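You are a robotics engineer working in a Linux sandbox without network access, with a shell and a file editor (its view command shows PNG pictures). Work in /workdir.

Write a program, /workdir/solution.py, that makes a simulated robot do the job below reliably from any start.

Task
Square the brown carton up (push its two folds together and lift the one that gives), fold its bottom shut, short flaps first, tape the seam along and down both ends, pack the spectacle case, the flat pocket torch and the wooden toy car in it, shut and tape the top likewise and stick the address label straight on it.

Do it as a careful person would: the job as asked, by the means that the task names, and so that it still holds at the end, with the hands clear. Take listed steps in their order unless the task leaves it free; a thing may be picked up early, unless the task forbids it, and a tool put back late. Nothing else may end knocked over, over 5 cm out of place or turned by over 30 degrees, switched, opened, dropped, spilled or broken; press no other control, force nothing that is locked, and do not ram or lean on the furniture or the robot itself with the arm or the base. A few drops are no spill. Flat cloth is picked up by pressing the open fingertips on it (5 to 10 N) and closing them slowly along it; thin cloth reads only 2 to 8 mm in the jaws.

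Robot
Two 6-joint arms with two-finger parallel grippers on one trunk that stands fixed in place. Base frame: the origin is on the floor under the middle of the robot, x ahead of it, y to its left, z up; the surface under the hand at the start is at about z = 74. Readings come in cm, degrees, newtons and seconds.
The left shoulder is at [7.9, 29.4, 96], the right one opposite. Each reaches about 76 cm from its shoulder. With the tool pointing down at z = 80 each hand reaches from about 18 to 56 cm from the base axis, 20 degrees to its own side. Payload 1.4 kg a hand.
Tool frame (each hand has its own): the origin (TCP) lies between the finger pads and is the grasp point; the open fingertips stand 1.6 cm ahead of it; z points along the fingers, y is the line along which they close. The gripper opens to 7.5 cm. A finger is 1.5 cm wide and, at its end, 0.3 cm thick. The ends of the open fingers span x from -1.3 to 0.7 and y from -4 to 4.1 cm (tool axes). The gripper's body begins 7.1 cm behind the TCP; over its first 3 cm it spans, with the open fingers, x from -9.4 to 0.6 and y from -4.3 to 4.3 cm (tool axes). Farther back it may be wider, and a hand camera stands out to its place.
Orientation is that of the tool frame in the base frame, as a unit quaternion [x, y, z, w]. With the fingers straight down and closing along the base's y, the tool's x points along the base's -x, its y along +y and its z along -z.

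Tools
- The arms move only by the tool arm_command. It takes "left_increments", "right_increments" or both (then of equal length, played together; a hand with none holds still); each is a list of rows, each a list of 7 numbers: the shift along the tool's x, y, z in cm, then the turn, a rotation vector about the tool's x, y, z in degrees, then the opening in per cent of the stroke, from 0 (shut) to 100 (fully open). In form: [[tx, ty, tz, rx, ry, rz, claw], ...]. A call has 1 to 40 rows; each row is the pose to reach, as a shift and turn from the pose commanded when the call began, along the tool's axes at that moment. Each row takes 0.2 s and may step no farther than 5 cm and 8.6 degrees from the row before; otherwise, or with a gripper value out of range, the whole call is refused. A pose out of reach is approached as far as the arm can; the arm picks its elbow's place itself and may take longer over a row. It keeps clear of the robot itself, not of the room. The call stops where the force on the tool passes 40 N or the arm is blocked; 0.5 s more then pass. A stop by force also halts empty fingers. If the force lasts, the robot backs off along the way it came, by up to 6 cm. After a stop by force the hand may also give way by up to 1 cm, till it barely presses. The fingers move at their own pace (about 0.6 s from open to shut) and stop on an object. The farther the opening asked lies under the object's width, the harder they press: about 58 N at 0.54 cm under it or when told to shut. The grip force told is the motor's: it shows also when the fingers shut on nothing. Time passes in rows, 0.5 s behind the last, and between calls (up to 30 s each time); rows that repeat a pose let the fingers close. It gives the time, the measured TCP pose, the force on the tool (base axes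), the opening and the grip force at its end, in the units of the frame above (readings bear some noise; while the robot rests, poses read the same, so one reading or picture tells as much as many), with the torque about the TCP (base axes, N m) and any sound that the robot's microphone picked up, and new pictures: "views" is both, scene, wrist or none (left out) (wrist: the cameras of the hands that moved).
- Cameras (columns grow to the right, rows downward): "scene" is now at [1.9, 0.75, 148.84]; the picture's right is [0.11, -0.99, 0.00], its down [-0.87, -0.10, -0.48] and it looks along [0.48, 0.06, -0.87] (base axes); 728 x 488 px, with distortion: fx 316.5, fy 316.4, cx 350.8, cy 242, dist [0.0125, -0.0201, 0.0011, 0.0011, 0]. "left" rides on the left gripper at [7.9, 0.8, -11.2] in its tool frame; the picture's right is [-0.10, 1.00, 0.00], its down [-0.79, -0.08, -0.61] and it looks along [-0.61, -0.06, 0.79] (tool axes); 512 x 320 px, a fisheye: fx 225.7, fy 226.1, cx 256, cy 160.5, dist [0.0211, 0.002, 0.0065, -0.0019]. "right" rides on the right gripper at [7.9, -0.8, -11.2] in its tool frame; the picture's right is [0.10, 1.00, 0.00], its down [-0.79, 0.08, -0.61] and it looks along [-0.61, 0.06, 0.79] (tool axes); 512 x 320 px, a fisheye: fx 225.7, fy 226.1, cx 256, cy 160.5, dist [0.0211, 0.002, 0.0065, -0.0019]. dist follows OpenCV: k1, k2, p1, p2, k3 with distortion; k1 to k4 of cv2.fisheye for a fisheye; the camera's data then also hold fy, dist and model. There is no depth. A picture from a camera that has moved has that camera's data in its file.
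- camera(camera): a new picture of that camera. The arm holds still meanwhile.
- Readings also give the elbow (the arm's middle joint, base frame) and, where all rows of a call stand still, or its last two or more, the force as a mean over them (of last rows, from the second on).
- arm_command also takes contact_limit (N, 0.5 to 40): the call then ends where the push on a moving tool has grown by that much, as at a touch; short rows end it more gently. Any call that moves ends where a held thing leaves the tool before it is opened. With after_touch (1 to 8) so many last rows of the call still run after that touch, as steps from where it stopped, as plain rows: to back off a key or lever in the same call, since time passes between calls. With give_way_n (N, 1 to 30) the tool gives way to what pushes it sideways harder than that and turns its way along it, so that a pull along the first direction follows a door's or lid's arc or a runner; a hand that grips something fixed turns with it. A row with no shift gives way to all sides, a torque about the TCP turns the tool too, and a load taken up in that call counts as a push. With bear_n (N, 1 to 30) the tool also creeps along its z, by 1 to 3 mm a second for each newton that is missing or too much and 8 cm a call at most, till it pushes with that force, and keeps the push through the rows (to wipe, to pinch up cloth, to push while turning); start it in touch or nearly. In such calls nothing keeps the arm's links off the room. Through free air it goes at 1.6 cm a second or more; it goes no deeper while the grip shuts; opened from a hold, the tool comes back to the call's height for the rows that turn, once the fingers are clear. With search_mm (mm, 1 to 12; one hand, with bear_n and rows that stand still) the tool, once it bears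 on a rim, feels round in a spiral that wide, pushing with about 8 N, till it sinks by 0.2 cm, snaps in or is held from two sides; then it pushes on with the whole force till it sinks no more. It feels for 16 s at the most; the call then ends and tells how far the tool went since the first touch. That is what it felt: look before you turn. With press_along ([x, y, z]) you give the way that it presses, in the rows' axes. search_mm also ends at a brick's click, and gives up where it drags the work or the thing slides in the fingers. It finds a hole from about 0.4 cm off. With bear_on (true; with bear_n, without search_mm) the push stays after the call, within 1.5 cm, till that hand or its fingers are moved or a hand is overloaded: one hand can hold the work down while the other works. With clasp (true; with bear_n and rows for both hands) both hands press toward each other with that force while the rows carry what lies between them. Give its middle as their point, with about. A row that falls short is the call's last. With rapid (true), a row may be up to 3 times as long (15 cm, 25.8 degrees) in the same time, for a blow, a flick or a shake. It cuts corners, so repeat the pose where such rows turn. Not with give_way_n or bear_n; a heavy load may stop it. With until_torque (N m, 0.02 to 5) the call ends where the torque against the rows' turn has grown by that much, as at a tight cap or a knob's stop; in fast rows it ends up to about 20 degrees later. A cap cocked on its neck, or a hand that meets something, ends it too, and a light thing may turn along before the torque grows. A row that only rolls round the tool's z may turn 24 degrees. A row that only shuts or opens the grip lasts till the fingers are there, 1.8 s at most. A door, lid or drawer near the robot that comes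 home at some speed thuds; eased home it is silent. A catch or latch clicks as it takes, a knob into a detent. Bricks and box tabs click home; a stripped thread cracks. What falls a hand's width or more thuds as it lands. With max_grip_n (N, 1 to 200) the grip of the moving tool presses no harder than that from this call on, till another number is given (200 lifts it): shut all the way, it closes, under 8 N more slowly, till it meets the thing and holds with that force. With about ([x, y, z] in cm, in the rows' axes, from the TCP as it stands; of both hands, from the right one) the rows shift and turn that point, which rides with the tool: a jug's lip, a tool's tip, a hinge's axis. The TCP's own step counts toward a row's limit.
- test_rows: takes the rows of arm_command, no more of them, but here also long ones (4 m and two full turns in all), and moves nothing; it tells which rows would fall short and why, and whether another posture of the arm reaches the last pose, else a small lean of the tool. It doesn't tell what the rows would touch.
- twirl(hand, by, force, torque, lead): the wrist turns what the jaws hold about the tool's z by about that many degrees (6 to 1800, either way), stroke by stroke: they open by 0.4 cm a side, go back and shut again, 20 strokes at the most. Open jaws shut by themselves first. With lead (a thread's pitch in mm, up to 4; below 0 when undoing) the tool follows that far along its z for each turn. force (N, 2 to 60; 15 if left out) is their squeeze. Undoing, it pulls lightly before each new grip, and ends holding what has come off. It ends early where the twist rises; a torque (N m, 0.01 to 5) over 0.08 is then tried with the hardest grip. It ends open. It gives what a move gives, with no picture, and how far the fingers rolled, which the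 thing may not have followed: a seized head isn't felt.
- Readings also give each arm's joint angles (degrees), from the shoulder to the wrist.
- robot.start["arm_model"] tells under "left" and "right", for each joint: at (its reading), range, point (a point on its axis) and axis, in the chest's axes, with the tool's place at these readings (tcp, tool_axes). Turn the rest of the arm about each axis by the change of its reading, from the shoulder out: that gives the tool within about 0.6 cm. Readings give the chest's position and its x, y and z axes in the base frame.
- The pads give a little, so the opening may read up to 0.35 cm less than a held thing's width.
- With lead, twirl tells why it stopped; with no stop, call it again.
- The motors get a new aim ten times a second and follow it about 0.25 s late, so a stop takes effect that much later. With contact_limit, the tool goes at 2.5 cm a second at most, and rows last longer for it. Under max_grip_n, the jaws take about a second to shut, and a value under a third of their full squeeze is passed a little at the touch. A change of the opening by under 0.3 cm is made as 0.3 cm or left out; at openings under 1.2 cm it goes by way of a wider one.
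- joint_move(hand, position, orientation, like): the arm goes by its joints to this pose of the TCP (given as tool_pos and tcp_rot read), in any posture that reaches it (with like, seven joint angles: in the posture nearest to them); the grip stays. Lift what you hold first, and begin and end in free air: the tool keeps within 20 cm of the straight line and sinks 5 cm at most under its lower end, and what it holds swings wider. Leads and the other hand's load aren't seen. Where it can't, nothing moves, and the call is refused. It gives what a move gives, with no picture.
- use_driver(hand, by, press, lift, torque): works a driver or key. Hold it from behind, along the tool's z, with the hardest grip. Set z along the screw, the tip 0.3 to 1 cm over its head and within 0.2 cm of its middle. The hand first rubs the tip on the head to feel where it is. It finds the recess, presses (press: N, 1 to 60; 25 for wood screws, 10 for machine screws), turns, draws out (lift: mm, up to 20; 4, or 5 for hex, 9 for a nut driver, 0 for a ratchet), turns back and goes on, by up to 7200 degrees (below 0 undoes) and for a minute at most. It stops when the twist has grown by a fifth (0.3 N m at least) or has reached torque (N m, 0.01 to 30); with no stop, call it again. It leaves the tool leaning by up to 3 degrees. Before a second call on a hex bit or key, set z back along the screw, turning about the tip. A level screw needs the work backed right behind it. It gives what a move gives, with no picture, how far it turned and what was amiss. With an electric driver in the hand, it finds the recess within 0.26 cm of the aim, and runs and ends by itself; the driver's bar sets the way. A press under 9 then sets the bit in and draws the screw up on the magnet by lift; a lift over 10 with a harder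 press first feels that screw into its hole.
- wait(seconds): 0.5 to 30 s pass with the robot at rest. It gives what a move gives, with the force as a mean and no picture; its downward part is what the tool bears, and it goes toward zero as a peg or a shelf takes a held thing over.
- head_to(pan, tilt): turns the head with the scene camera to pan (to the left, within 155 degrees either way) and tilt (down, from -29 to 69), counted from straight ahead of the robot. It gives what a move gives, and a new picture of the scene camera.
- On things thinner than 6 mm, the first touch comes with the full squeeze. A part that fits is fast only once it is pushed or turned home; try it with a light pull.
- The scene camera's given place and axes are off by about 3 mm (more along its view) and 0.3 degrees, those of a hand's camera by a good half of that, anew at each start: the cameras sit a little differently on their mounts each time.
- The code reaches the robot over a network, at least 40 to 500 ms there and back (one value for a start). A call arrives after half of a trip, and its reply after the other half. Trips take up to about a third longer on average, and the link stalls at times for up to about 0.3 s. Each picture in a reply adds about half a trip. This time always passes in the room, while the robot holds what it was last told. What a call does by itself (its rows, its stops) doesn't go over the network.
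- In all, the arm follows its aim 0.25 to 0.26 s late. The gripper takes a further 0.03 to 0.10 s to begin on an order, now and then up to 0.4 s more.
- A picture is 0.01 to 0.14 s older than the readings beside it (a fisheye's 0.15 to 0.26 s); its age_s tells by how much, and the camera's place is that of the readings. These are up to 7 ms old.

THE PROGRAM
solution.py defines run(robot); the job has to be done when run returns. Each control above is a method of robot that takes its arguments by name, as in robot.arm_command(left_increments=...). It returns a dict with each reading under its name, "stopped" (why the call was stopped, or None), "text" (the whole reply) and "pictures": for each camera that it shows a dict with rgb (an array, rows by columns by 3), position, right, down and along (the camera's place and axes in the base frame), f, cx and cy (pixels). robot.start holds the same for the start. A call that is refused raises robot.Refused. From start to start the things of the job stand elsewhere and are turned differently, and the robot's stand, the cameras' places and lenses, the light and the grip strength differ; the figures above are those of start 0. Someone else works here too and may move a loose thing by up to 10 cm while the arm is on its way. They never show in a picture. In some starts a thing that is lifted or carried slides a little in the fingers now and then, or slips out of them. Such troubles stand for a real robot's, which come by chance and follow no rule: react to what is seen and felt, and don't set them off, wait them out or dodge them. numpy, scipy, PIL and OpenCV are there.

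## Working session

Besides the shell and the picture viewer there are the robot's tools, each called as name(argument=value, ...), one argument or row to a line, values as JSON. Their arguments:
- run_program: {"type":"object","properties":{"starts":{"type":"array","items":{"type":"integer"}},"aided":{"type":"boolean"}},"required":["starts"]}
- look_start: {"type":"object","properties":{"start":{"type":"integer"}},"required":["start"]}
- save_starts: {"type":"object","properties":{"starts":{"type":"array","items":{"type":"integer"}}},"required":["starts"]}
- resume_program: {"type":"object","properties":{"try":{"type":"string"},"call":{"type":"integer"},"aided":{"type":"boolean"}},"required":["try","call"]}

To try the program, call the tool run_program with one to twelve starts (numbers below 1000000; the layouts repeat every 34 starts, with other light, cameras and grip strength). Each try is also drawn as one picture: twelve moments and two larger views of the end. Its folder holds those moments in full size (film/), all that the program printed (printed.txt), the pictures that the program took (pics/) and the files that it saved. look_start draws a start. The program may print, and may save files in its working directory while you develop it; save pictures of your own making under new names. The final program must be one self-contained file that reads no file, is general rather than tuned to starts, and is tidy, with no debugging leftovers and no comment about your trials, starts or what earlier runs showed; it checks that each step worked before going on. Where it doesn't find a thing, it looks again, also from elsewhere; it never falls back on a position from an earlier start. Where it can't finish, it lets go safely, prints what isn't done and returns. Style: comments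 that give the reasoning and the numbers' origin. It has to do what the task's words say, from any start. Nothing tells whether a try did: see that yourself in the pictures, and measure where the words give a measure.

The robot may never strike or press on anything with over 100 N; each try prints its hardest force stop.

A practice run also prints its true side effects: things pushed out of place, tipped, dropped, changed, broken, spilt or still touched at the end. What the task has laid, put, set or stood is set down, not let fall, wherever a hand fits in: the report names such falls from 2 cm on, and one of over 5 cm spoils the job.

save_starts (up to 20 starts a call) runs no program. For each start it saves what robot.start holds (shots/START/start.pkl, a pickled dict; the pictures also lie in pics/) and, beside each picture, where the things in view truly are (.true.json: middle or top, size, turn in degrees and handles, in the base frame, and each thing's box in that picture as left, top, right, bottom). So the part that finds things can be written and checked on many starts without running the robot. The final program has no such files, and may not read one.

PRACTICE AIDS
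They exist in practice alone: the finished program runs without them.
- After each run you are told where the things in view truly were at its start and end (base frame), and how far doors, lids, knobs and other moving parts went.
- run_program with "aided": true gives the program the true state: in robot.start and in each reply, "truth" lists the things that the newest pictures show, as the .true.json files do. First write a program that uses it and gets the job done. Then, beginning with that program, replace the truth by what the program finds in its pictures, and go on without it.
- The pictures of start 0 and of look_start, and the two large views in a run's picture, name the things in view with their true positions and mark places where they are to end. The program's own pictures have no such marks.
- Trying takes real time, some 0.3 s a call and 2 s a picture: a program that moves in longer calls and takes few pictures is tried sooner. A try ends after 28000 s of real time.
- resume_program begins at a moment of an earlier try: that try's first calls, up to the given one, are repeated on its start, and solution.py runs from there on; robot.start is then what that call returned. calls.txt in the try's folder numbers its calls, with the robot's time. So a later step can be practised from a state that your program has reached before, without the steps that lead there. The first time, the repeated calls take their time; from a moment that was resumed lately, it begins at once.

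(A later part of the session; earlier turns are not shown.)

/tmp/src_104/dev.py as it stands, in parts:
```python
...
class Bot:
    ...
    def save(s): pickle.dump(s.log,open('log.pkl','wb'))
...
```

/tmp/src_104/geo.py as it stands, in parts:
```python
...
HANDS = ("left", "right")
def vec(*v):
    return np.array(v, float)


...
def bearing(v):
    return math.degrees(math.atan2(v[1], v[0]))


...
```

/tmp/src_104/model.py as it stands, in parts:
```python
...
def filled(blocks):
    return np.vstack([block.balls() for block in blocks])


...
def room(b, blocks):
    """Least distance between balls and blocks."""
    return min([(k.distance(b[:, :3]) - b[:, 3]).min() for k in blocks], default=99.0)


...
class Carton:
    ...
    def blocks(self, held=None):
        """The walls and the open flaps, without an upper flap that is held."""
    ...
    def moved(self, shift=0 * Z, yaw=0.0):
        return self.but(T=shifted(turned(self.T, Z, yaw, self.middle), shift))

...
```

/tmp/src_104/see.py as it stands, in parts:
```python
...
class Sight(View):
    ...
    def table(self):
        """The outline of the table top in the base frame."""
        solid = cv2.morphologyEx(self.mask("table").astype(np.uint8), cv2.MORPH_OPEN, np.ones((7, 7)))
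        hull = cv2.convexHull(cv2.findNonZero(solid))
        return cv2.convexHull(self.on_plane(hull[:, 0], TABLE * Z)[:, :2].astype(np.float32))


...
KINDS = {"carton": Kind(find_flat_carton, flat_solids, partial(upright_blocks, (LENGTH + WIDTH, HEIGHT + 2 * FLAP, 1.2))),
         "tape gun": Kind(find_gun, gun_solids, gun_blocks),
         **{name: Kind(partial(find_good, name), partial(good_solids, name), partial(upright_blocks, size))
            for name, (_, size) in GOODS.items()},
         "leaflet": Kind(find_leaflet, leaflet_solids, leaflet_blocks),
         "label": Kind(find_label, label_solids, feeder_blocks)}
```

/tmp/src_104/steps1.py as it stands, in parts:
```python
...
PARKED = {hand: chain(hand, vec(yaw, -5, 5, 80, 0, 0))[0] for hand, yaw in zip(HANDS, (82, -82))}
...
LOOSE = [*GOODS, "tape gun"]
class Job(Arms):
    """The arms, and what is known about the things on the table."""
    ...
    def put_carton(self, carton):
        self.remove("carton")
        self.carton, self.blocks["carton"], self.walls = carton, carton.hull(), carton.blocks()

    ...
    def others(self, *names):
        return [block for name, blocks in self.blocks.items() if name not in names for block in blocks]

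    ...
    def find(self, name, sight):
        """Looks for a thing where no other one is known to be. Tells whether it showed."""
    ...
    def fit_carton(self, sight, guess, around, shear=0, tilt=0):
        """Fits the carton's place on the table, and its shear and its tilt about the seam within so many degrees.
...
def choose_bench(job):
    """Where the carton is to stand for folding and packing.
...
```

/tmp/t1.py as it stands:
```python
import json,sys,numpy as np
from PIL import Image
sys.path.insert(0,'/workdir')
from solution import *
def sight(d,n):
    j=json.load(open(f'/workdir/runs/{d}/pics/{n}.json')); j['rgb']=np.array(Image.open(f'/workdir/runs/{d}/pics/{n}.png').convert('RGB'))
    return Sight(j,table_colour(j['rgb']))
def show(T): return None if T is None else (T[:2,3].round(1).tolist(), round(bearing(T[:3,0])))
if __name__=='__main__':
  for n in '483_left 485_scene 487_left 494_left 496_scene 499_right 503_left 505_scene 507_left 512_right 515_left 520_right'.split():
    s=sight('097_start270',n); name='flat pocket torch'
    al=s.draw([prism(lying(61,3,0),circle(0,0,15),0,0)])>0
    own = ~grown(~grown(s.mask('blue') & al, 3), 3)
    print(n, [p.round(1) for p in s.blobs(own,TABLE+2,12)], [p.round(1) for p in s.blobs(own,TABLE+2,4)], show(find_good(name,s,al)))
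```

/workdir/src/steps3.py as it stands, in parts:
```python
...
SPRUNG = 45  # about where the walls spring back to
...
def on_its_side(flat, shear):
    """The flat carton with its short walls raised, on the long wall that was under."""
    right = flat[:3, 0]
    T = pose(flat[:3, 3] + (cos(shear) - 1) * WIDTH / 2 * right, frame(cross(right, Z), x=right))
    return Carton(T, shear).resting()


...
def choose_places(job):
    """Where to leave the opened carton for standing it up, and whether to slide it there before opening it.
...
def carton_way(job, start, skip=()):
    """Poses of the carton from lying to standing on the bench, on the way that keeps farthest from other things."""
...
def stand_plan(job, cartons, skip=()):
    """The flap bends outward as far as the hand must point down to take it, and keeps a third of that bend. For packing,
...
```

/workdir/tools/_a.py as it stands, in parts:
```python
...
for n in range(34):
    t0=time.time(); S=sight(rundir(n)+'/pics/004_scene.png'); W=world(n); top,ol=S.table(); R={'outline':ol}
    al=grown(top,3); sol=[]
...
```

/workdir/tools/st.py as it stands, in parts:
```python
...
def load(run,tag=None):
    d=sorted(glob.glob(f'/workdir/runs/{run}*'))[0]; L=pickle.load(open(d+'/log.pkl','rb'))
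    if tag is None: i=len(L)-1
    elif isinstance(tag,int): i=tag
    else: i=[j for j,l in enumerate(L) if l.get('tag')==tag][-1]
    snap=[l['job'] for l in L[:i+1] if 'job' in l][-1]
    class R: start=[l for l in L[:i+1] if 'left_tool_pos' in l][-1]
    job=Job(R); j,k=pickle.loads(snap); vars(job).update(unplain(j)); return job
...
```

View /tmp/m1.png

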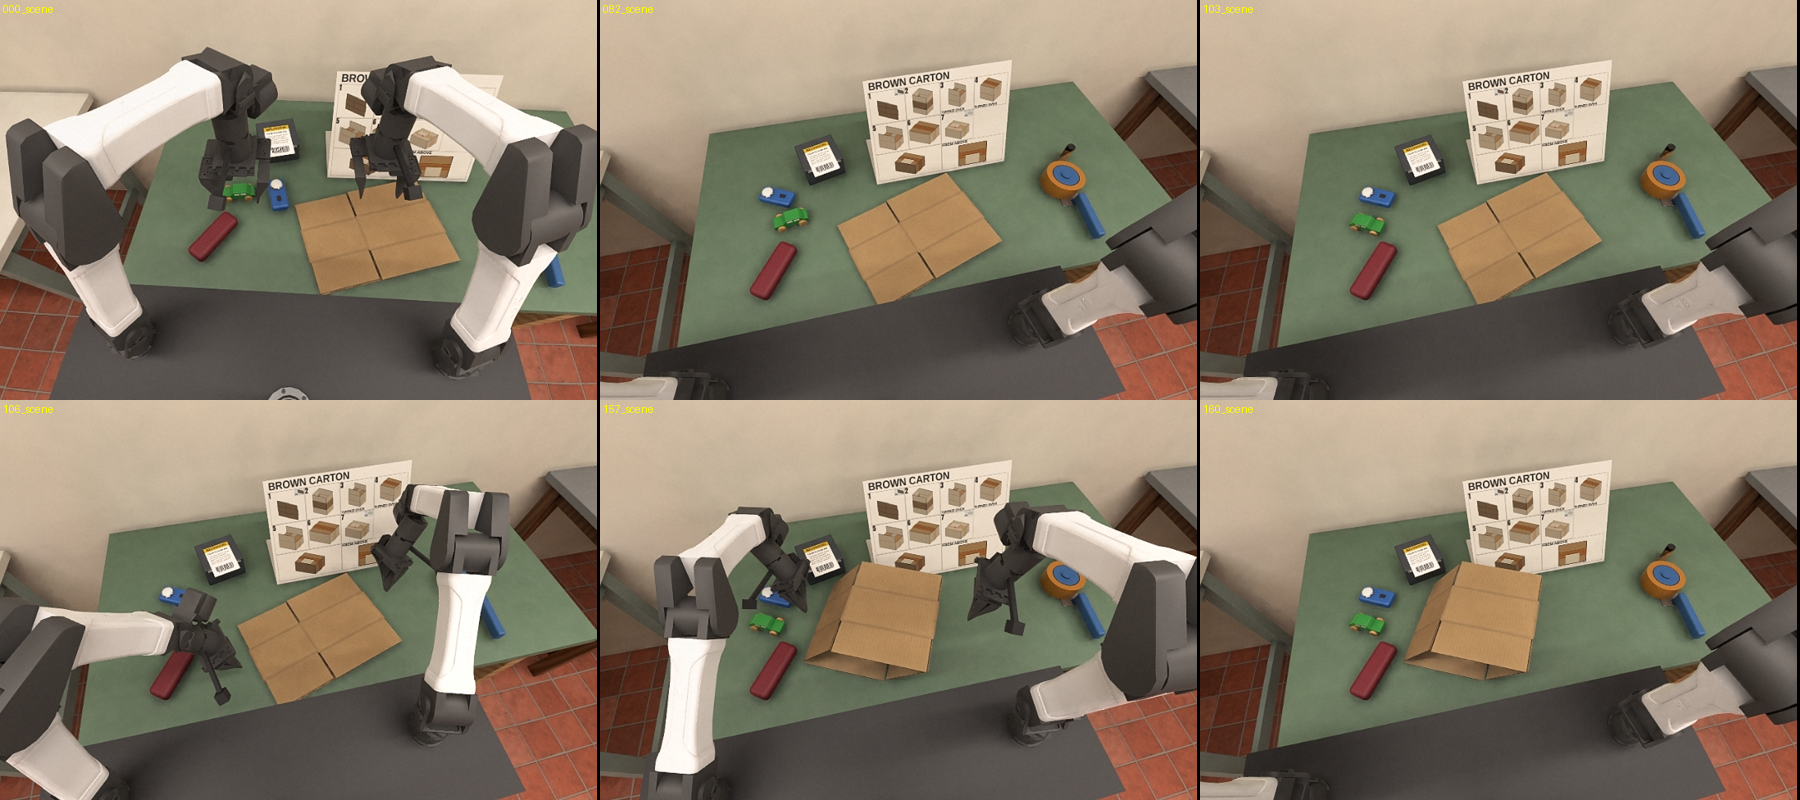

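View /tmp/m2.png

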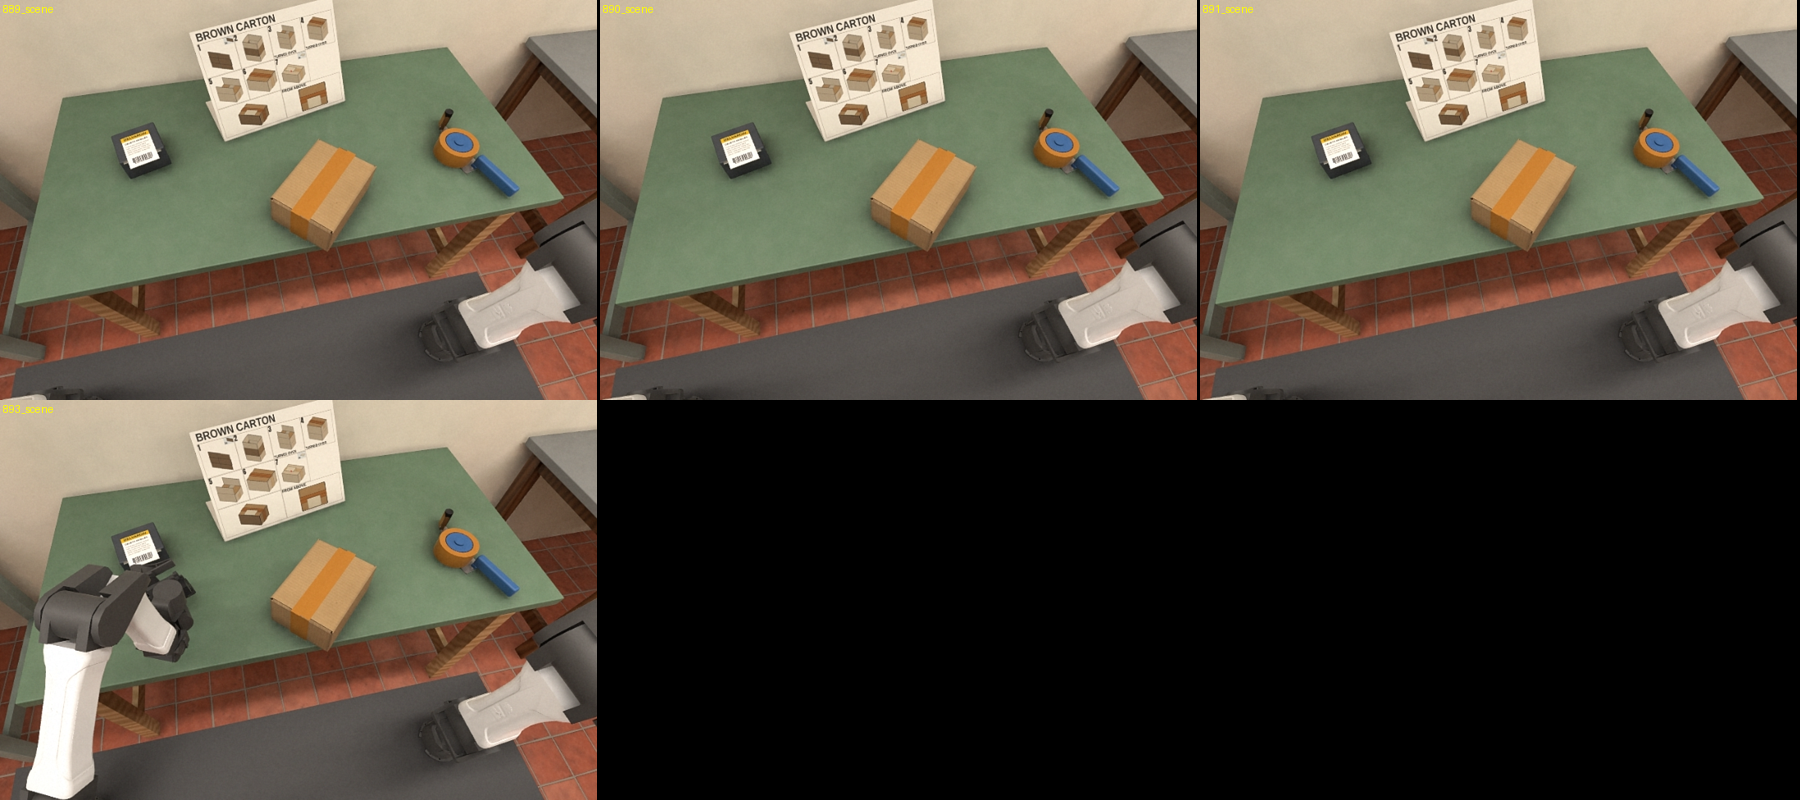

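```bash
cd /workdir && cat src/steps1.py
```

```text
# ---------------------------------------------------------------- keeping track
# Both arms turned out to the sides, and head poses (pan, tilt). From the first, the whole table shows.
PARKED = {hand: chain(hand, vec(yaw, -5, 5, 80, 0, 0))[0] for hand, yaw in zip(HANDS, (82, -82))}
HEAD_POSES = [(-12, 58), (20, 55), (-40, 55), (-12, 40)]
OPEN = 7.5
LOOSE = [*GOODS, "tape gun"]


class Job(Arms):
    """The arms, and what is known about the things on the table."""

    def __init__(self, robot):
        super().__init__(robot)
        self.places, self.colours, self.head = {}, {}, None
        self.held, self.packed = {}, set()  # by hand: a loose thing, the grip on it and where it was taken
        self.outline = self.carton = self.bench = self.gun_home = None
        self.label_grip, self.label_laid = None, False
        self.reserved = np.zeros((0, 4))  # balls round what the coming moves will sweep over

    def put(self, name, T):
        self.places[name], self.blocks[name] = T, KINDS[name].blocks(T)
        if name == "carton":
            self.walls = []

    def remove(self, name):
        self.places.pop(name, None)
        self.blocks.pop(name, None)

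    def put_carton(self, carton):
        self.remove("carton")
        self.carton, self.blocks["carton"], self.walls = carton, carton.hull(), carton.blocks()

    def reserve(self, spheres=np.zeros((0, 4))):
        self.reserved = spheres[spheres[:, 2] - spheres[:, 3] < TABLE + 8]

    def others(self, *names):
        return [block for name, blocks in self.blocks.items() if name not in names for block in blocks]

    def inside_edge(self, points):
        """How far the points all are within the table's edge."""
        return min(cv2.pointPolygonTest(self.outline, (float(p[0]), float(p[1])), True) for p in points)

    def pinching(self, hand):
        return CARD / 3 < self.width(hand) < 1

    def back_off(self, hand):
        """Draws a hand back along its fingers till it is clear of the carton, and away from the arm's limits."""
        for _ in range(4):
            T = self.at(hand)
            out = outward(hand, T)
            goals = [shifted(turned(drawn_back(T, 5.5), cross(Z, out), tilt, apply(T, -4 * Z)), up * Z - inward * out)
                     for tilt in (0, 12, -12) for inward in (0, 1.5, 3) for up in (1.5, 0)]
            with contextlib.suppress(Stopped):
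                self.move(hand, T, max(goals, key=lambda goal: min(5, solve(hand, goal)[1])), step=1.2)
            if room(self.body(hand), self.blocks.get("carton", ())) > 0:
                return

    def park(self, *hands):
        for hand in hands:
            if differ(self.aim[hand], self.at(hand), 2, 8):
                # The hand still bears on something.
                self.move(hand, shifted(self.at(hand), 5 * Z))
            if gap(self.aim[hand], PARKED[hand])[0] > 1:
                self.travel(hand, PARKED[hand])

    def look(self, camera="scene", head=HEAD_POSES[0]):
        if camera == "scene" and head != self.head:
            reply, self.head = self.call("head_to", pan=head[0], tilt=head[1]), head
        else:
            reply = self.call("camera", camera=camera)
        pic = reply["pictures"][camera]
        colour = table_colour(pic["rgb"])
        if colour is not None:
            self.colours[camera] = colour
        if not self.colours:
            raise Failed("cannot see the table")
        colour = self.colours.get(camera, next(iter(self.colours.values())))
        return Sight(pic, colour, self.at(camera)[:3, 3] if camera in HANDS else None)

    def find(self, name, sight):
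        """Looks for a thing where no other one is known to be. Tells whether it showed."""
        known = self.places.get(name)
        if sight.fisheye:
            allowed = sight.draw([prism(known, circle(0, 0, 32), 0, 0)]) > 0
        else:
            allowed = grown(sight.draw([prism(pose(TABLE * Z), self.outline[:, 0], 0, 0)]), 3)
        solids = [solid for n, T in self.places.items() if n != name for solid in KINDS[n].solids(T)]
        if name == "tape gun" and self.walls:
            solids += self.carton.panels()
        if solids:
            allowed &= ~grown(sight.draw(solids), 3)
        told = [on_back(known)] if name == "tape gun" and sight.fisheye else []
        T = KINDS[name].find(sight, allowed, *told)
        if T is not None and on_back(T) and self.gun_home is None:
            # The gun has not been lifted yet, so that is the blue torch beside something pale.
            return False
        if T is not None:
            # The goods are the same from either end: keep the end that was meant.
            turn = 180 if name in GOODS and known is not None and T[:3, 0] @ known[:3, 0] < 0 else 0
            self.put(name, T @ pose(0 * Z, rot(Z, turn)))
        return T is not None

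    def gone(self, name, sight):
        """Whether the table shows where a thing lay."""
        outline = sight.draw(KINDS[name].solids(self.places[name])) > 0
        return (outline & sight.mask("table")).sum() > 0.4 * outline.sum()

    def review(self, sight):
        """Finds again the things that have been moved. True if none has."""
        moved = [name for name in LOOSE if name in self.places and self.gone(name, sight)]
        for name in moved:
            self.find(name, sight)
        return not moved

    def search(self, *names):
        """Looks for things with the head, from pose to pose and with the free arms out of the way.

        What is hidden where it was last seen is taken to be there still; a hand looks for itself before it takes it.
        """
        self.park(*[hand for hand in HANDS if hand not in self.held])
        for head in HEAD_POSES:
            sight = self.look(head=head)
            if self.outline is None:
                self.outline = sight.table()
            names = [name for name in names if not self.find(name, sight)]
            if not names:
                return
        sight = self.look()
        names = [name for name in names if name not in LOOSE or name not in self.places or self.gone(name, sight)]
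        if names:
            raise Failed("cannot find the " + ", ".join(names))

    def printed(self, sight):
        """The leaflet's pixels. Its drawings have the card's colour."""
        return grown(sight.draw(KINDS["leaflet"].solids(self.places["leaflet"])), 2)

    def fit_carton(self, sight, guess, around, shear=0, tilt=0):
        """Fits the carton's place on the table, and its shear and its tilt about the seam within so many degrees.
        None if it doesn't fit."""
        def model(*values):
            x, y, yaw, more, tipped = np.eye(5)[:, free] @ values
            carton = guess.but(T=turned(guess.T, guess.seam, tipped, guess.middle), shear=guess.shear + more)
            return carton.moved(vec(x, y, 0), yaw).resting()

        hidden = sight.behind(np.vstack([self.body(hand) for hand in HANDS]), 0.7) & ~sight.mask("table")
        # The goods and the label show amid the card.
        card = sight.mask("card", "tape")
        hidden |= sight.mask("red", "blue", "lime") | binary_fill_holes(card)
        if self.label_grip or self.label_laid:
            hidden |= grown(sight.mask("grey") & (sight.light > 0.1), 2) & ~sight.mask("table")
        score = np.where(card, ~self.printed(sight), -1.0 * ~hidden)
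        free = np.flatnonzero([1, 1, 1, shear, tilt])
        shifts = np.linspace(-around, around, 2 * int(around / 2.5) + 1)
        starts = itertools.product(shifts, shifts, [0], np.unique(np.linspace(-shear, shear, 5)), np.unique([-tilt, 0]))
        found, share, against = sight.fit(score, lambda *p: model(*p).panels(), np.array(list(starts))[:, free],
                                          vec(2, 2, 8, 10, 5)[free])
        drawn = sight.draw(model(*found).panels())
        known = [solid for name, T in self.places.items() for solid in KINDS[name].solids(T)]
        beside = (sight.mask("card") & grown(drawn, 20) & ~grown(drawn | sight.draw(known), 2)).sum() / drawn.sum()
        bare = sight.mask("table")[drawn > 0].mean()
        if TRACE > 1: print("      fit %.2f %.2f %.3f %.3f" % (share, against, beside, bare))
        # Deep shade inside is not of the card's colour either, so a snug outline will also do.
        fits = against < 0.08 and beside < 0.06 or against < 0.25 and beside + bare < 0.06
        return model(*found) if share > 0.25 and fits else None

    def see_carton(self, guess, shear=0, tilt=0):
        """Looks for the carton near the guess and then up to 10 cm from it, each time from three head poses."""
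        if guess.axis[2] > 0.9 and not any(map(self.pinching, HANDS)):
            guess = guess.but(T=pose(guess.middle, frame(Z, x=guess.seam)))
        for around, head in itertools.product((1.5, 10), HEAD_POSES[:3]):
            sight = self.look(head=head)
            self.review(sight)
            carton = self.fit_carton(sight, guess, around, shear, tilt)
            if carton:
                self.put_carton(carton)
                return carton
        return None


def footing(job, place, overhang):
    """How well the carton stands there: away from the feeder and the leaflet, and not farther over the table's edge."""
    body = Block(place @ pose(10 * Z), (LENGTH + 0.7, WIDTH + 0.7, 20))
    free = room(body.balls(), job.blocks["label"] + job.blocks["leaflet"])
    return min(free, 6) + 2 * min(job.inside_edge(corners(body)) + overhang, 0)


def choose_bench(job):
    """Where the carton is to stand for folding and packing.

    By the joints' ranges, both hands can pinch its flaps if its seam heads -57 degrees through (46, -23). Nearer to the
    robot, the seam has to be farther right and more across, or the left hand would meet the robot's stand.
    """
    def place(nearer, aside, turn):
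        return lying(46 - nearer, -23 - 0.13 * nearer * abs(nearer) + aside, -57 - 0.8 * nearer - 0.17 * nearer ** 2 + turn)

    def worth(nearer, aside, turn):
        return footing(job, place(nearer, aside, turn), -1) - 0.25 * abs(nearer) - 0.3 * abs(aside) - 0.2 * abs(turn)

    return place(*max(itertools.product(range(-3, 7), (-4, -2, 0, 2, 4), (-5, 0, 5)), key=lambda choice: worth(*choice)))


def taping_place(job):
    """Around (42.5, -19.5) and with a heading of -48 degrees, the gun reaches both ends and the arms pass each other."""
    return max((lying(42.5 + x, -19.5 + y, -48) for x in (-2, 0, 1.5, 3) for y in (-3, 0, 2)),
               key=lambda T: footing(job, T, 2) - 0.5 * math.dist(T[:2, 3], (42.5, -19.5)))


def bench_room(job):
    """The part of the table that the carton takes up at the bench, with room for shearing it and for the tape gun."""
    return Block(job.bench @ pose(-1.5 * X), (41, 23, 40))
```

```bash
cd /workdir && sed -n 884,935p runs/104_start286/calls.txt | tr '\n' ';'; echo; grep -n "def feel" -A32 src/arms.py; grep -n "def jaws" -A12 src/arms.py; grep -n "def settle" -A16 src/arms.py; grep -n "def ahead" -A10 src/arms.py; cat tools/dry.py | head -60
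```

```text
884 1948.8 s camera;885 1949.8 s arm_command;886 1951.5 s arm_command;887 1952.3 s arm_command;888 1953.2 s arm_command;889 1954.1 s arm_command;890 1954.9 s arm_command;891 1955.8 s arm_command;892 1956.7 s arm_command;893 1958.4 s arm_command;894 1960.1 s arm_command;895 1962.6 s arm_command;896 1967.3 s arm_command;897 1967.5 s camera;898 1969.4 s arm_command;899 1971.0 s arm_command;900 1971.2 s camera;901 1972.8 s arm_command;902 1979.4 s arm_command;903 1979.5 s camera;904 1980.0 s camera;905 1980.4 s camera;906 1980.7 s camera;907 1986.0 s arm_command;908 1986.2 s camera;909 1987.2 s arm_command;910 1988.9 s arm_command;911 1989.8 s arm_command;912 1990.6 s arm_command;913 1991.5 s arm_command;914 1993.2 s arm_command;915 1994.8 s arm_command;916 1997.3 s arm_command;917 2002.3 s arm_command;918 2002.4 s camera;919 2004.3 s arm_command;920 2006.0 s arm_command;921 2006.2 s camera;922 2007.8 s arm_command;923 2014.4 s arm_command;924 2014.5 s camera;925 2014.9 s camera;926 2015.4 s camera;927 2015.7 s camera;928 2021.1 s arm_command;929 2021.3 s camera;930 2022.3 s arm_command;931 2024.0 s arm_command;932 2024.9 s arm_command;933 2025.8 s arm_command;934 2026.6 s arm_command;935 2027.5 s arm_command;
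170:    def feel(self, hands, way, force=5.0, step=0.3, farthest=3.0):
171-        """Edges the hands on till each meets something. Gives where their finger ends then read.
172-
173-        The hands must have come that way already, so that the joints' friction is in the first reading. Steps are
174-        short since an upright hand is as stiff as 30 N a centimetre.
175-        """
176-        before = {h: self.force(h) @ way for h in hands}
177-        going = list(hands)
178-        for _ in range(int(farthest / step)):
179-            self.glide(**{h: [shifted(self.aim[h], step * way)] for h in going})
180-            going = [h for h in going if before[h] - self.force(h) @ way < force]
181-            if not going:
182-                break
183-        return {h: self.tip(h) for h in hands}
184-
185-    def press(self, hand, T, force):
186-        """Pushes with the finger ends at T, and puts the push right by its reading. Along the fingers the hand is so stiff
187-        that an error of a few millimetres would drive them into the card."""
188-        goal, free, push = self.ahead(hand, T), self.force(hand), 0.6 * force
189-        # The command for a push lies centimetres to the side, so the hand has to touch first.
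190-        self.move(hand, goal, step=1)
191-        for _ in range(3):
192-            self.move(hand, loaded(hand, goal, (push, apply(T, TIP))), step=1, hold=2)
193-            if (self.tip(hand) - apply(T, TIP)) @ unit(force) > 1.5:
194-                raise Stopped("there is nothing to press on")
195-            push = push + 0.8 * (force + self.force(hand) - free)
196-
197-    def body(self, hand):
198-        """Balls round an arm where it is now."""
199-        return self.shape(hand, solve(hand, self.at(hand))[0])
200-
201-    def shape(self, hand, q, opening=None):
202-        """Balls round an arm and what it holds."""
148:    def jaws(self, hand, opening, **options):
149-        """A thing that turns between closing jaws may be reported as lost. Their width tells whether it is."""
150-        self.opening[hand] = opening
151-        with contextlib.suppress(Slipped):
152-            return self.play({hand: [self.aim[hand]] * 3}, **options)
153-        self.play({hand: [self.aim[hand]] * 3})
154-
155-    def ahead(self, hand, T):
156-        """The command that brings the hand to T if it lags as it does now."""
157-        return T @ inv(self.at(hand)) @ self.aim[hand]
158-
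159-    def settle(self, goals, within=0.25, axes=(1, 1, 1), turn=False):
160-        """Makes up for the soft joints' lag till the readings are at the goals. Gives the lag by hand."""
159:    def settle(self, goals, within=0.25, axes=(1, 1, 1), turn=False):
160-        """Makes up for the soft joints' lag till the readings are at the goals. Gives the lag by hand."""
161-        if turn:
162-            self.glide(**{h: [self.ahead(h, T)] for h, T in goals.items()})
163-        for _ in range(2):
164-            errors = {h: (T[:3, 3] - self.at(h)[:3, 3]) * axes for h, T in goals.items()}
165-            if max(np.linalg.norm(e) for e in errors.values()) < within:
166-                break
167-            self.glide(**{h: [shifted(self.aim[h], np.clip(e, -1.5, 1.5))] for h, e in errors.items()})
168-        return {h: self.aim[h][:3, 3] - T[:3, 3] for h, T in goals.items()}
169-
170-    def feel(self, hands, way, force=5.0, step=0.3, farthest=3.0):
171-        """Edges the hands on till each meets something. Gives where their finger ends then read.
172-
173-        The hands must have come that way already, so that the joints' friction is in the first reading. Steps are
174-        short since an upright hand is as stiff as 30 N a centimetre.
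175-        """
155:    def ahead(self, hand, T):
156-        """The command that brings the hand to T if it lags as it does now."""
157-        return T @ inv(self.at(hand)) @ self.aim[hand]
158-
159-    def settle(self, goals, within=0.25, axes=(1, 1, 1), turn=False):
160-        """Makes up for the soft joints' lag till the readings are at the goals. Gives the lag by hand."""
161-        if turn:
162-            self.glide(**{h: [self.ahead(h, T)] for h, T in goals.items()})
163-        for _ in range(2):
164-            errors = {h: (T[:3, 3] - self.at(h)[:3, 3]) * axes for h, T in goals.items()}
165-            if max(np.linalg.norm(e) for e in errors.values()) < within:
# offline run of solution.py with a perfect robot and perception: ./py tools/dry.py [-v] layouts...
import sys,pickle,glob,os,copy,time,io,contextlib,numpy as np
from scipy.spatial.transform import Rotation as Rot
F=pickle.load(open('/workdir/view/found.pkl','rb')); src=open('/workdir/solution.py').read()
st0=pickle.load(open(glob.glob('/workdir/runs/040_start0/log.pkl')[0],'rb'))[0]
NAMES={'carton':'brown carton','tape gun':'blue tape gun','leaflet':'carton leaflet','label':'address label'}
def one(n):
    g={}; exec(src,g); g['DRY']=True; g['VERBOSE']='-vv' in sys.argv
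    class R:
        class Refused(Exception): pass
        def __init__(s): s.s={k:v for k,v in st0.items() if k not in('pictures','truth')}; s.s['text']=''; s.s['stopped']=None; s.start=dict(s.s); s.calls=0; s.shut={}
        def arm_command(s,**k):
            job=g['JOB'][0]; s.calls+=1
            for h in('left','right'):
                rows=k.get(h+'_increments')
                if rows:
                    r=rows[-1]; T=job.aim[h]@g['pose'](r[:3],g['from_rotvec'](r[3:6])); m=len(rows); last=np.eye(4)
                    for row in rows:
                        M=g['pose'](row[:3],g['from_rotvec'](row[3:6])); d,a=g['gap'](last,M); last=M; assert d<=5 and a<=8.6,(d,a)
                    s.s[h+'_tool_pos']=list(T[:3,3]); s.s[h+'_tcp_rot']=list(Rot.from_matrix(T[:3,:3]).as_quat())
                    f=sys._getframe(); w=0.0
                    while f:
                        if f.f_code.co_name=='take': w=sum(f.f_locals['widths'])/2
                        if f.f_code.co_name=='take_label': w=.03
                        if f.f_code.co_name=='grasp_flap': w=.3
                        f=f.f_back
                    s.s[h+'_grip_width']=r[6]*.075 if r[6] else (s.s[h+'_grip_width'] if s.shut.get(h) else w); s.shut[h]=not r[6]
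            s.s['t']+=m*.2+.8; return dict(s.s)
        def __getattr__(s,n): return lambda **k:dict(s.s)
    J=g['Job']; slid=[]; _sl=g['slide_carton']
    g['slide_carton']=lambda job,goal:(_sl(job,goal),slid.append(goal))
    def look(s,*a,**k): s.outline=F[n]['outline']; s.robot.calls+=1
    def find(s,name,sight):
        if name not in s.places: s.put(name,slid[-1] if name=='carton' and slid else F[n][NAMES.get(name,name)])
        return True
    def see_carton(s,guess,*a,**k):
        if k.get('shear')==23:
            if not opened: return None
            guess=g['on_its_side'](s.places['carton'],46)
        s.put_carton(guess); return guess
    opened=[]; _oc=g['open_carton']; g['open_carton']=lambda job,goal,*a:(opened.append((job.places['carton'],goal)),_oc(job,goal,*a))
    J.look,J.find,J.see_carton=look,find,see_carton
    if 'dry_patch' in g: g['dry_patch']()
    r=R(); out=io.StringIO(); t=time.time()
    with contextlib.redirect_stdout(out): g['run'](r)
    lines=out.getvalue().split('\n')
    if not any(a.startswith('-v') for a in sys.argv):
        lim=float(os.environ.get('LIM',0.3))
        lines=[l for l in lines if l.startswith(('FAILED','  !!')) or l.startswith('  plan') and float(l.split()[1])<lim]
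    b=g['JOB'][0].bench
    return f"{n}: t{r.s['t']:.0f} calls {r.calls} cpu {time.time()-t:.0f} bench {b[0,3]:.0f} {b[1,3]:.0f} {g['bearing'](b[:3,0]):.0f} moves {out.getvalue().count('== moved')}"+''.join(f" slid {T[0,3]:.0f} {T[1,3]:.0f} {g['bearing'](T[:3,0]):.0f}" for T in slid)+''.join(' open %d %d %d'%(A[0,3],A[1,3],g['bearing'](A[:3,0]))+(' -> %d %d %d'%(B[0,3],B[1,3],g['bearing'](B[:3,0])) if g['differ'](A,B,.1,1) else '') for A,B in opened)+''.join('\n   '+l.strip()[:170] for l in lines if l.strip())
os.chdir('/tmp')
ns=[int(a) for a in sys.argv[1:] if a[0]!='-'] or range(34)
from multiprocessing import Pool
import re,collections
agg=collections.OrderedDict(); heads=[]
with Pool(2) as p:
    for n,o in zip(ns,p.imap(one,ns)):
        if any(a.startswith('-v') for a in sys.argv): print(o,flush=True); continue
        L=o.split('\n'); heads.append(re.sub(r' calls \d+| bench| t\d+','',L[0]))
```

```bash
cd /workdir && python3 - <<'E'
from PIL import Image
ims=[]
for n in '891 893 912 913 916 929 932 935'.split():
    im=Image.open(f'runs/104_start286/pics/{n}_scene.png').convert('RGB')
    ims.append(im.crop((90,110,290,290)).resize((450,405),Image.LANCZOS))
W=Image.new('RGB',(1800,810))
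for i,im in enumerate(ims): W.paste(im,((i%4)*450,(i//4)*405))
W.save('/tmp/m.png')
E
```

```text
(no output)
```

View /tmp/m.png

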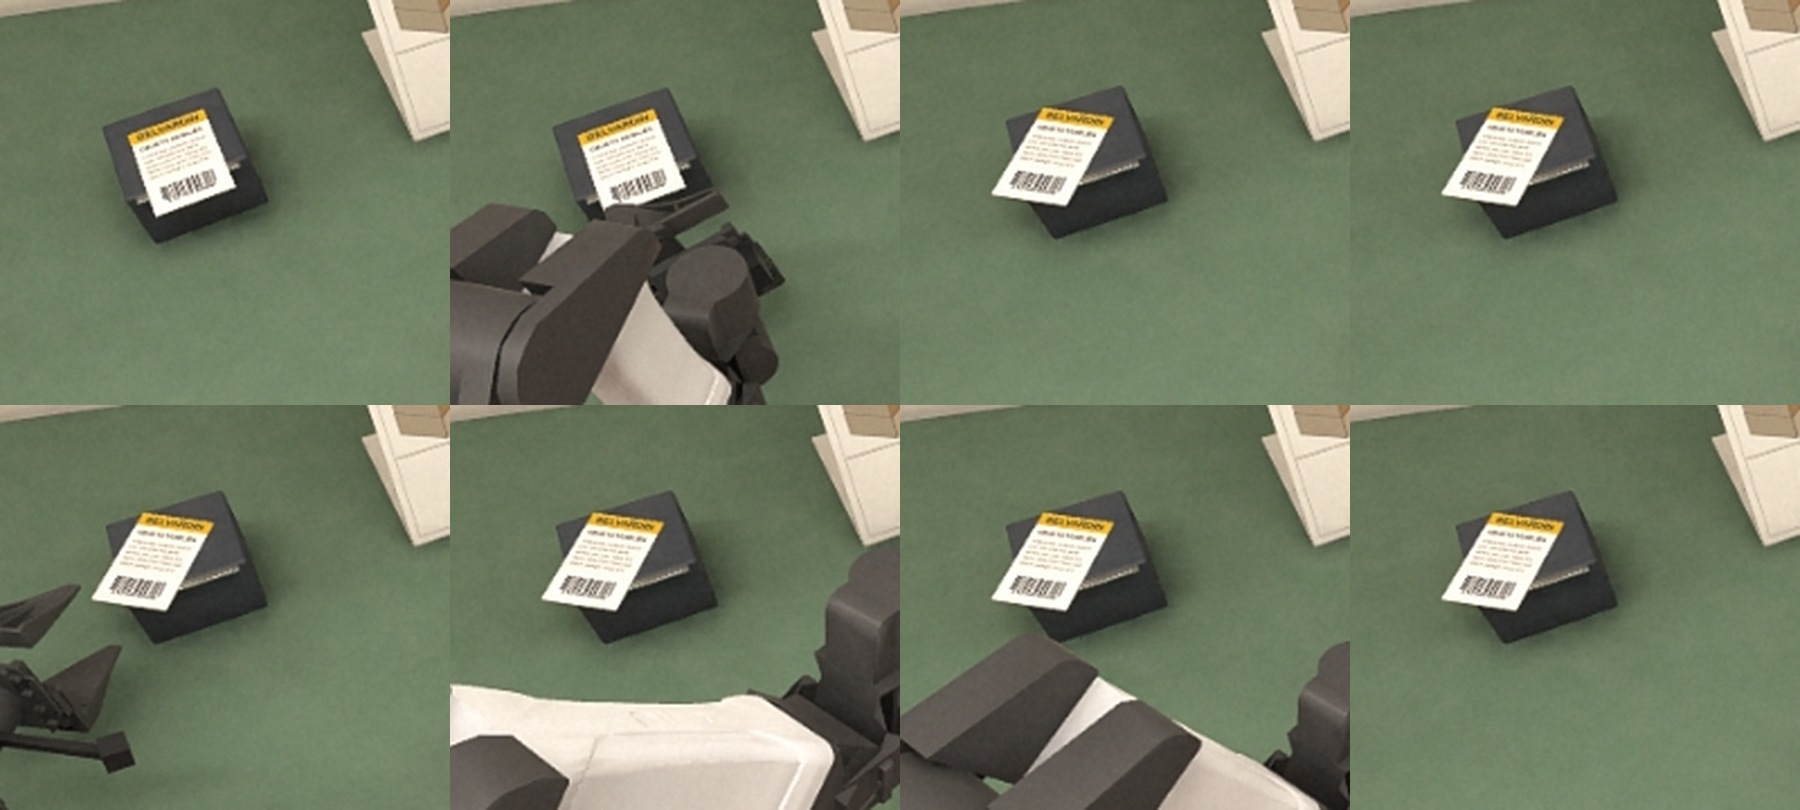

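```bash
cd /workdir && sed -n 856,880p runs/104_start286/calls.txt | tr '\n' ';'; echo; cat src/e58.py; grep -n "def feasible" -A10 src/*.py | head -14; grep -n "def rate" -A32 src/arms.py; grep -n "def true_label" -A8 src/dbg.py; grep -n "def play" -A48 src/arms.py
```

```text
856 1910.7 s arm_command;857 1910.9 s camera;858 1911.3 s camera;859 1911.6 s camera;860 1918.3 s arm_command;861 1918.4 s camera;862 1919.5 s arm_command;863 1921.2 s arm_command;864 1922.0 s arm_command;865 1923.0 s arm_command;866 1923.8 s arm_command;867 1924.7 s arm_command;868 1925.6 s arm_command;869 1926.4 s arm_command;870 1927.3 s arm_command;871 1928.2 s arm_command;872 1929.0 s arm_command;873 1929.9 s arm_command;874 1930.8 s arm_command;875 1931.7 s arm_command;876 1933.3 s arm_command;877 1934.6 s arm_command;878 1941.4 s arm_command;879 1942.3 s arm_command;880 1942.4 s camera;
def main(job):
    global TRACE; TRACE=1; KEEP['plans']=1
    survey(job); global VERBOSE
    if abs(job.places['carton'][0,3]-47)<2 and abs(job.places['carton'][1,3]+22)<4 and abs(job.places['flat pocket torch'][0,3]-54)<3:
        VERBOSE=True
        name='flat pocket torch'
        job.put_carton(Carton(job.bench,lower=None).resting())
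        try: move_good(job,name,lambda place: place[0,3]<42, 0.3)
        except Failed as e: print('FAILED',e)
        return
    _h=Squeeze.level
    def level(s,force,share=1.0):
        _h(s,force,share)
        if force: print('     lvl',len(LOG)-1,round(force),'ang',s.angle,'slack %.1f out %.1f'%(s.slack(),sum(s.outside.values())),*['%s z%.2f F%.0f'%(h[0],job.tip(h)[2]-TABLE,np.linalg.norm(job.force(h))) for h in HANDS])
    Squeeze.level=level
    try:
        if job.places['carton'][0,3]<45 and abs(job.at('left')[0,3])<99 and abs(LOG[0]['head pan, tilt'][0]-1.8)>0.05:
            choose_places(job); make_room(job); job.reserve(); VERBOSE=True
            for _ in range(2):
                drag_carton(job,lying(37.3,-28.6,-136)); job.search('carton'); state('dragged'); print(job.places['carton'][:2,3],bearing(job.places['carton'][:3,0]))
            G=easy_place(job); print('easy',G[:2,3],bearing(G[:3,0])); drag_carton(job,G); job.search('carton'); state('dragged'); print(job.places['carton'][:2,3],bearing(job.places['carton'][:3,0]))
            VERBOSE=False
        square_up(job); job.park('right'); stand_up(job); set_square(job)
    except Failed as e: print('FAILED',e)
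src/arms.py:66:def feasible(plan, what, least=-3.0):
src/arms.py-67-    """The balls round the hand are generous, so a plan may cut into them a little."""
src/arms.py-68-    if plan.score < least:
src/arms.py-69-        raise NoWay("found no way to " + what)
src/arms.py-70-    return plan
src/arms.py-71-
src/arms.py-72-
src/arms.py-73-class Arms:
src/arms.py-74-    """Turns poses in the base frame into rows, and keeps track of what was commanded."""
src/arms.py-75-
src/arms.py-76-    def __init__(self, robot):
--
src/dbg.py:73:def feasible(plan,what,least=-3.0):
src/dbg.py-74-    ways=plan.way.values() if isinstance(plan.way,dict) else [plan.way]
304:    def rate(self, hand, way, opening=None, skip=(), work=None, mates=None, floor=-99.0):
305-        """The least room along a way, in cm; 5 degrees to a joint's limit count as 1 cm.
306-
307-        For each pose, opening may give the jaws' width, work the blocks that the finger ends work on,
308-        and mates the other arm's balls.
309-        """
310-        blocks = [k for name, ks in self.blocks.items() if name not in skip for k in ks]
311-        solved, held = [], len(self.load[hand])
312-        worst = 99.0 if all(differ(T, bad, 1.5, 10) for T in way for bad in self.missed) else -0.5
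313-        for T in way:
314-            q, margin = solve(hand, T)
315-            worst = min(worst, strictly(margin / 5))
316-            if worst <= floor:
317-                return worst
318-            solved.append(q)
319-        for i, (q, width) in enumerate(zip(solved, np.broadcast_to(opening, len(way)))):
320-            b = self.shape(hand, q, width)
321-            # The finger ends are meant to touch; what lies behind them may come close, if it must.
322-            rest = np.delete(b[held:], FINGER_ENDS, 0)
323-            near = min(room(rest, work[i] if work else ()), (rest[:, 2] - rest[:, 3]).min() - TABLE)
324-            worst = min(worst, room(b, blocks), strictly(own_room(hand, b)), 2.5 * near)
325-            if mates:
326-                worst = min(worst, strictly(between(b, mates[i])))
327-            if worst <= floor:
328-                break
329-        return worst
330-
331-    def choose(self, hand, make, choices, cost=None, enough=3.0, **rating):
332-        """Of the ways that make() gives for the choices (if any), the one with the most room, less its cost."""
333-        best = Plan(-99.0, None, None)
334-        priced = [(cost(*choice) if cost else 0, choice) for choice in itertools.product(*choices)]
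335-        for price, choice in sorted(priced, key=lambda entry: entry[0]):
336-            way = make(*choice) if enough - price > best.score else None
106:def true_label(job):
107-    l,c=TRUTH.get('address label'),TRUTH.get('brown carton')
108-    return l and c and 'true yaw %.0f'%wrap(l['yaw']-c['yaw'],90)+' tilt %d z'%l['tilt']+str(l.get('foot_top_z'))
109-def dry_patch():
110-    _dn=draw_nearer; globals()['draw_nearer']=lambda job,n:(_dn(job,n),job.put(n,shifted(job.places[n],-9*outward('right',job.places[n]))))
111-    def roller(s,job):
112-        p=(job.aim['right']@inv(s.grip))[:3,3]-s.top; a,z=p@s.way,p[2]
113-        f=sys._getframe(1).f_locals.get('stages',[(0,3)])[-1]; a,z=f[0],f[1]
114-        return (END,-1,0) if a>END-.5 and z>0 else (a+2*(a<-10),1.2,0) if z>1.1 else (END*np.sign(a),z,0)
110:    def play(self, paths, **options):
111-        """One row for each pose."""
112-        count = max(map(len, paths.values()))
113-        paths = {h: p + p[-1:] * (count - len(p)) for h, p in paths.items()}
114-        for i in range(0, count, 40):
115-            for h, path in paths.items():
116-                moves = [inv(self.aim[h]) @ T for T in path[i:i + 40]]
117-                claw = float(np.clip(self.opening[h] / 0.075, 0, 100))
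118-                options[h + "_increments"] = [[*M[:3, 3].tolist(), *rotvec(M[:3, :3]).tolist(), claw] for M in moves]
119-            reply = self.call("arm_command", **options)
120-            for h, path in paths.items():
121-                self.aim[h] = self.at(h) if h + " hand out of reach" in reply["text"] else path[i:i + 40][-1]
122-            if reply["stopped"]:
123-                # A stop takes the command back to the reading, also for a hand that did not move.
124-                self.aim = {h: self.at(h) for h in HANDS}
125-            slipped = "left the tool" in str(reply["stopped"])
126-            if slipped and all(self.opening[h] > 2 for h in paths):
127-                # Jaws that are not shut have only brushed something.
128-                row = i + int(re.search(r"row (\d+)", reply["stopped"])[1]) - 1
129-                return self.glide(**{h: path[row:] for h, path in paths.items()})
130-            if reply["stopped"]:
131-                raise (Slipped if slipped else Stopped)("a move was %s" % reply["stopped"])
132-
133-    def glide(self, left=(), right=(), step=2.5, turn=7, hold=0, **options):
134-        """Straight moves through the given poses, both hands in step."""
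135-        ways = {h: list(w) for h, w in zip(HANDS, (left, right)) if len(w)}
136-        paths, last = {h: [] for h in ways}, dict(self.aim)
137-        for i in range(max(map(len, ways.values()))):
138-            goals = {h: w[min(i, len(w) - 1)] for h, w in ways.items()}
139-            n = max(steps(last[h], T, step, turn) for h, T in goals.items())
140-            for h, T in goals.items():
141-                paths[h] += [blend(last[h], T, (k + 1) / n) for k in range(n)]
142-            last = goals
143-        self.play({h: p + p[-1:] * hold for h, p in paths.items()}, **options)
144-
145-    def move(self, hand, *way, **options):
146-        self.glide(**{hand: way}, **options)
147-
148-    def jaws(self, hand, opening, **options):
149-        """A thing that turns between closing jaws may be reported as lost. Their width tells whether it is."""
150-        self.opening[hand] = opening
151-        with contextlib.suppress(Slipped):
152-            return self.play({hand: [self.aim[hand]] * 3}, **options)
153-        self.play({hand: [self.aim[hand]] * 3})
154-
155-    def ahead(self, hand, T):
156-        """The command that brings the hand to T if it lags as it does now."""
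157-        return T @ inv(self.at(hand)) @ self.aim[hand]
158-
```

```bash
cd /workdir && ./build e40 >/dev/null; cat > /tmp/t284.py <<'E'
exec(open('/tmp/t1.py').read().split("if __name__")[0])
import pickle,time,solution
st0=pickle.load(open('/workdir/runs/040_start0/log.pkl','rb'))[0]
class R:
    start={k:v for k,v in st0.items() if k not in('pictures','truth')}
def mk(d,n0,names=KINDS):
    job=Job(R()); s=sight(d,n0); job.outline=s.table()
    for n in names: print(n,job.find(n,s),show(job.places.get(n)))
    job.bench=choose_bench(job); return job
if __name__=='__main__':
  job=mk('104_start284','004_scene')
  s=sight('104_start284','103_scene')
  for n in ['carton',*LOOSE]: print(n,job.find(n,s),show(job.places.get(n)))
  for h in HANDS: job.aim[h]=PARKED[h]; job.at=lambda h:PARKED[h]
  t=time.time(); goal,slide=choose_places(job); print('goal',show(goal),slide,time.time()-t, show(job.bench))
  s=sight('104_start284','160_scene')
  g=on_its_side(goal,25); c=job.fit_carton(s,g,1.5,23) or job.fit_carton(s,g,10,23)
  print('planned',on_its_side(goal,SPRUNG).middle,bearing(g.seam),'seen',c.middle,bearing(c.seam),c.shear)
  job.put_carton(c)
  for skip in ((),LOOSE):
    t=time.time(); p=stand_plan(job,carton_way(job,c,skip)); print(p.score,p.choice,time.time()-t)
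  for mv in [(0,0,5),(0,0,10),(0,-3,0),(0,-6,0),(2,0,0),(-2,0,0),(0,-6,5),(2,-6,0),(0,-10,0)]:
    c2=c.moved(vec(mv[0],mv[1],0),mv[2]); p=stand_plan(job,carton_way(job,c2)); print(mv,round(p.score,1),p.choice,round(room(filled(c2.blocks()),job.others('carton')),1))
E
./py /tmp/t284.py 2>&1 | grep -v "^  plan" | tail -40
```

```text
carton True ([36.3, -20.9], -73)
tape gun True ([52.1, -70.1], -7)
spectacle case True ([32.3, 21.7], 146)
wooden toy car True ([46.3, 17.1], 101)
flat pocket torch True ([46.2, 5.6], 14)
leaflet True ([64.6, -29.9], 1)
label True ([61.3, 6.2], 14)
carton True ([35.1, -16.9], -72)
spectacle case True ([32.3, 21.8], 146)
wooden toy car True ([46.2, 23.5], 60)
flat pocket torch True ([54.6, 20.8], 63)
tape gun True ([52.1, -70.2], -7)
goal ([38.0, -8.0], -116) False 21.64788246154785 ([40.0, -27.7], -68)
planned [39.  -5.9 80. ] -115.99999999999999 seen [38.5 -5.  80.9] -114.94182846854031 54.4209552244031
-3.5990819460346284 (35, 7, -75, 6.2) 0.41042399406433105
-3.5990819460346284 (35, 7, -75, 6.2) 0.423797607421875
(0, 0, 5) -8.8 (35, 7, -75, 6.2) 2.0
(0, 0, 10) -13.2 (35, 7, -75, 6.2) 2.5
(0, -3, 0) -3.6 (35, 7, -75, 6.2) 1.7
(0, -6, 0) -3.6 (35, 7, -75, 6.2) 0.5
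(2, 0, 0) -1.6 (35, 7, -60, 6.2) -0.3
(-2, 0, 0) -11.0 (25, 7, -75, 6.2) 3.4
(0, -6, 5) -8.8 (35, 7, -75, 6.2) 0.6
(2, -6, 0) -1.6 (35, 7, -60, 6.2) 0.3
(0, -10, 0) -3.6 (35, 7, -75, 6.2) 0.2
```

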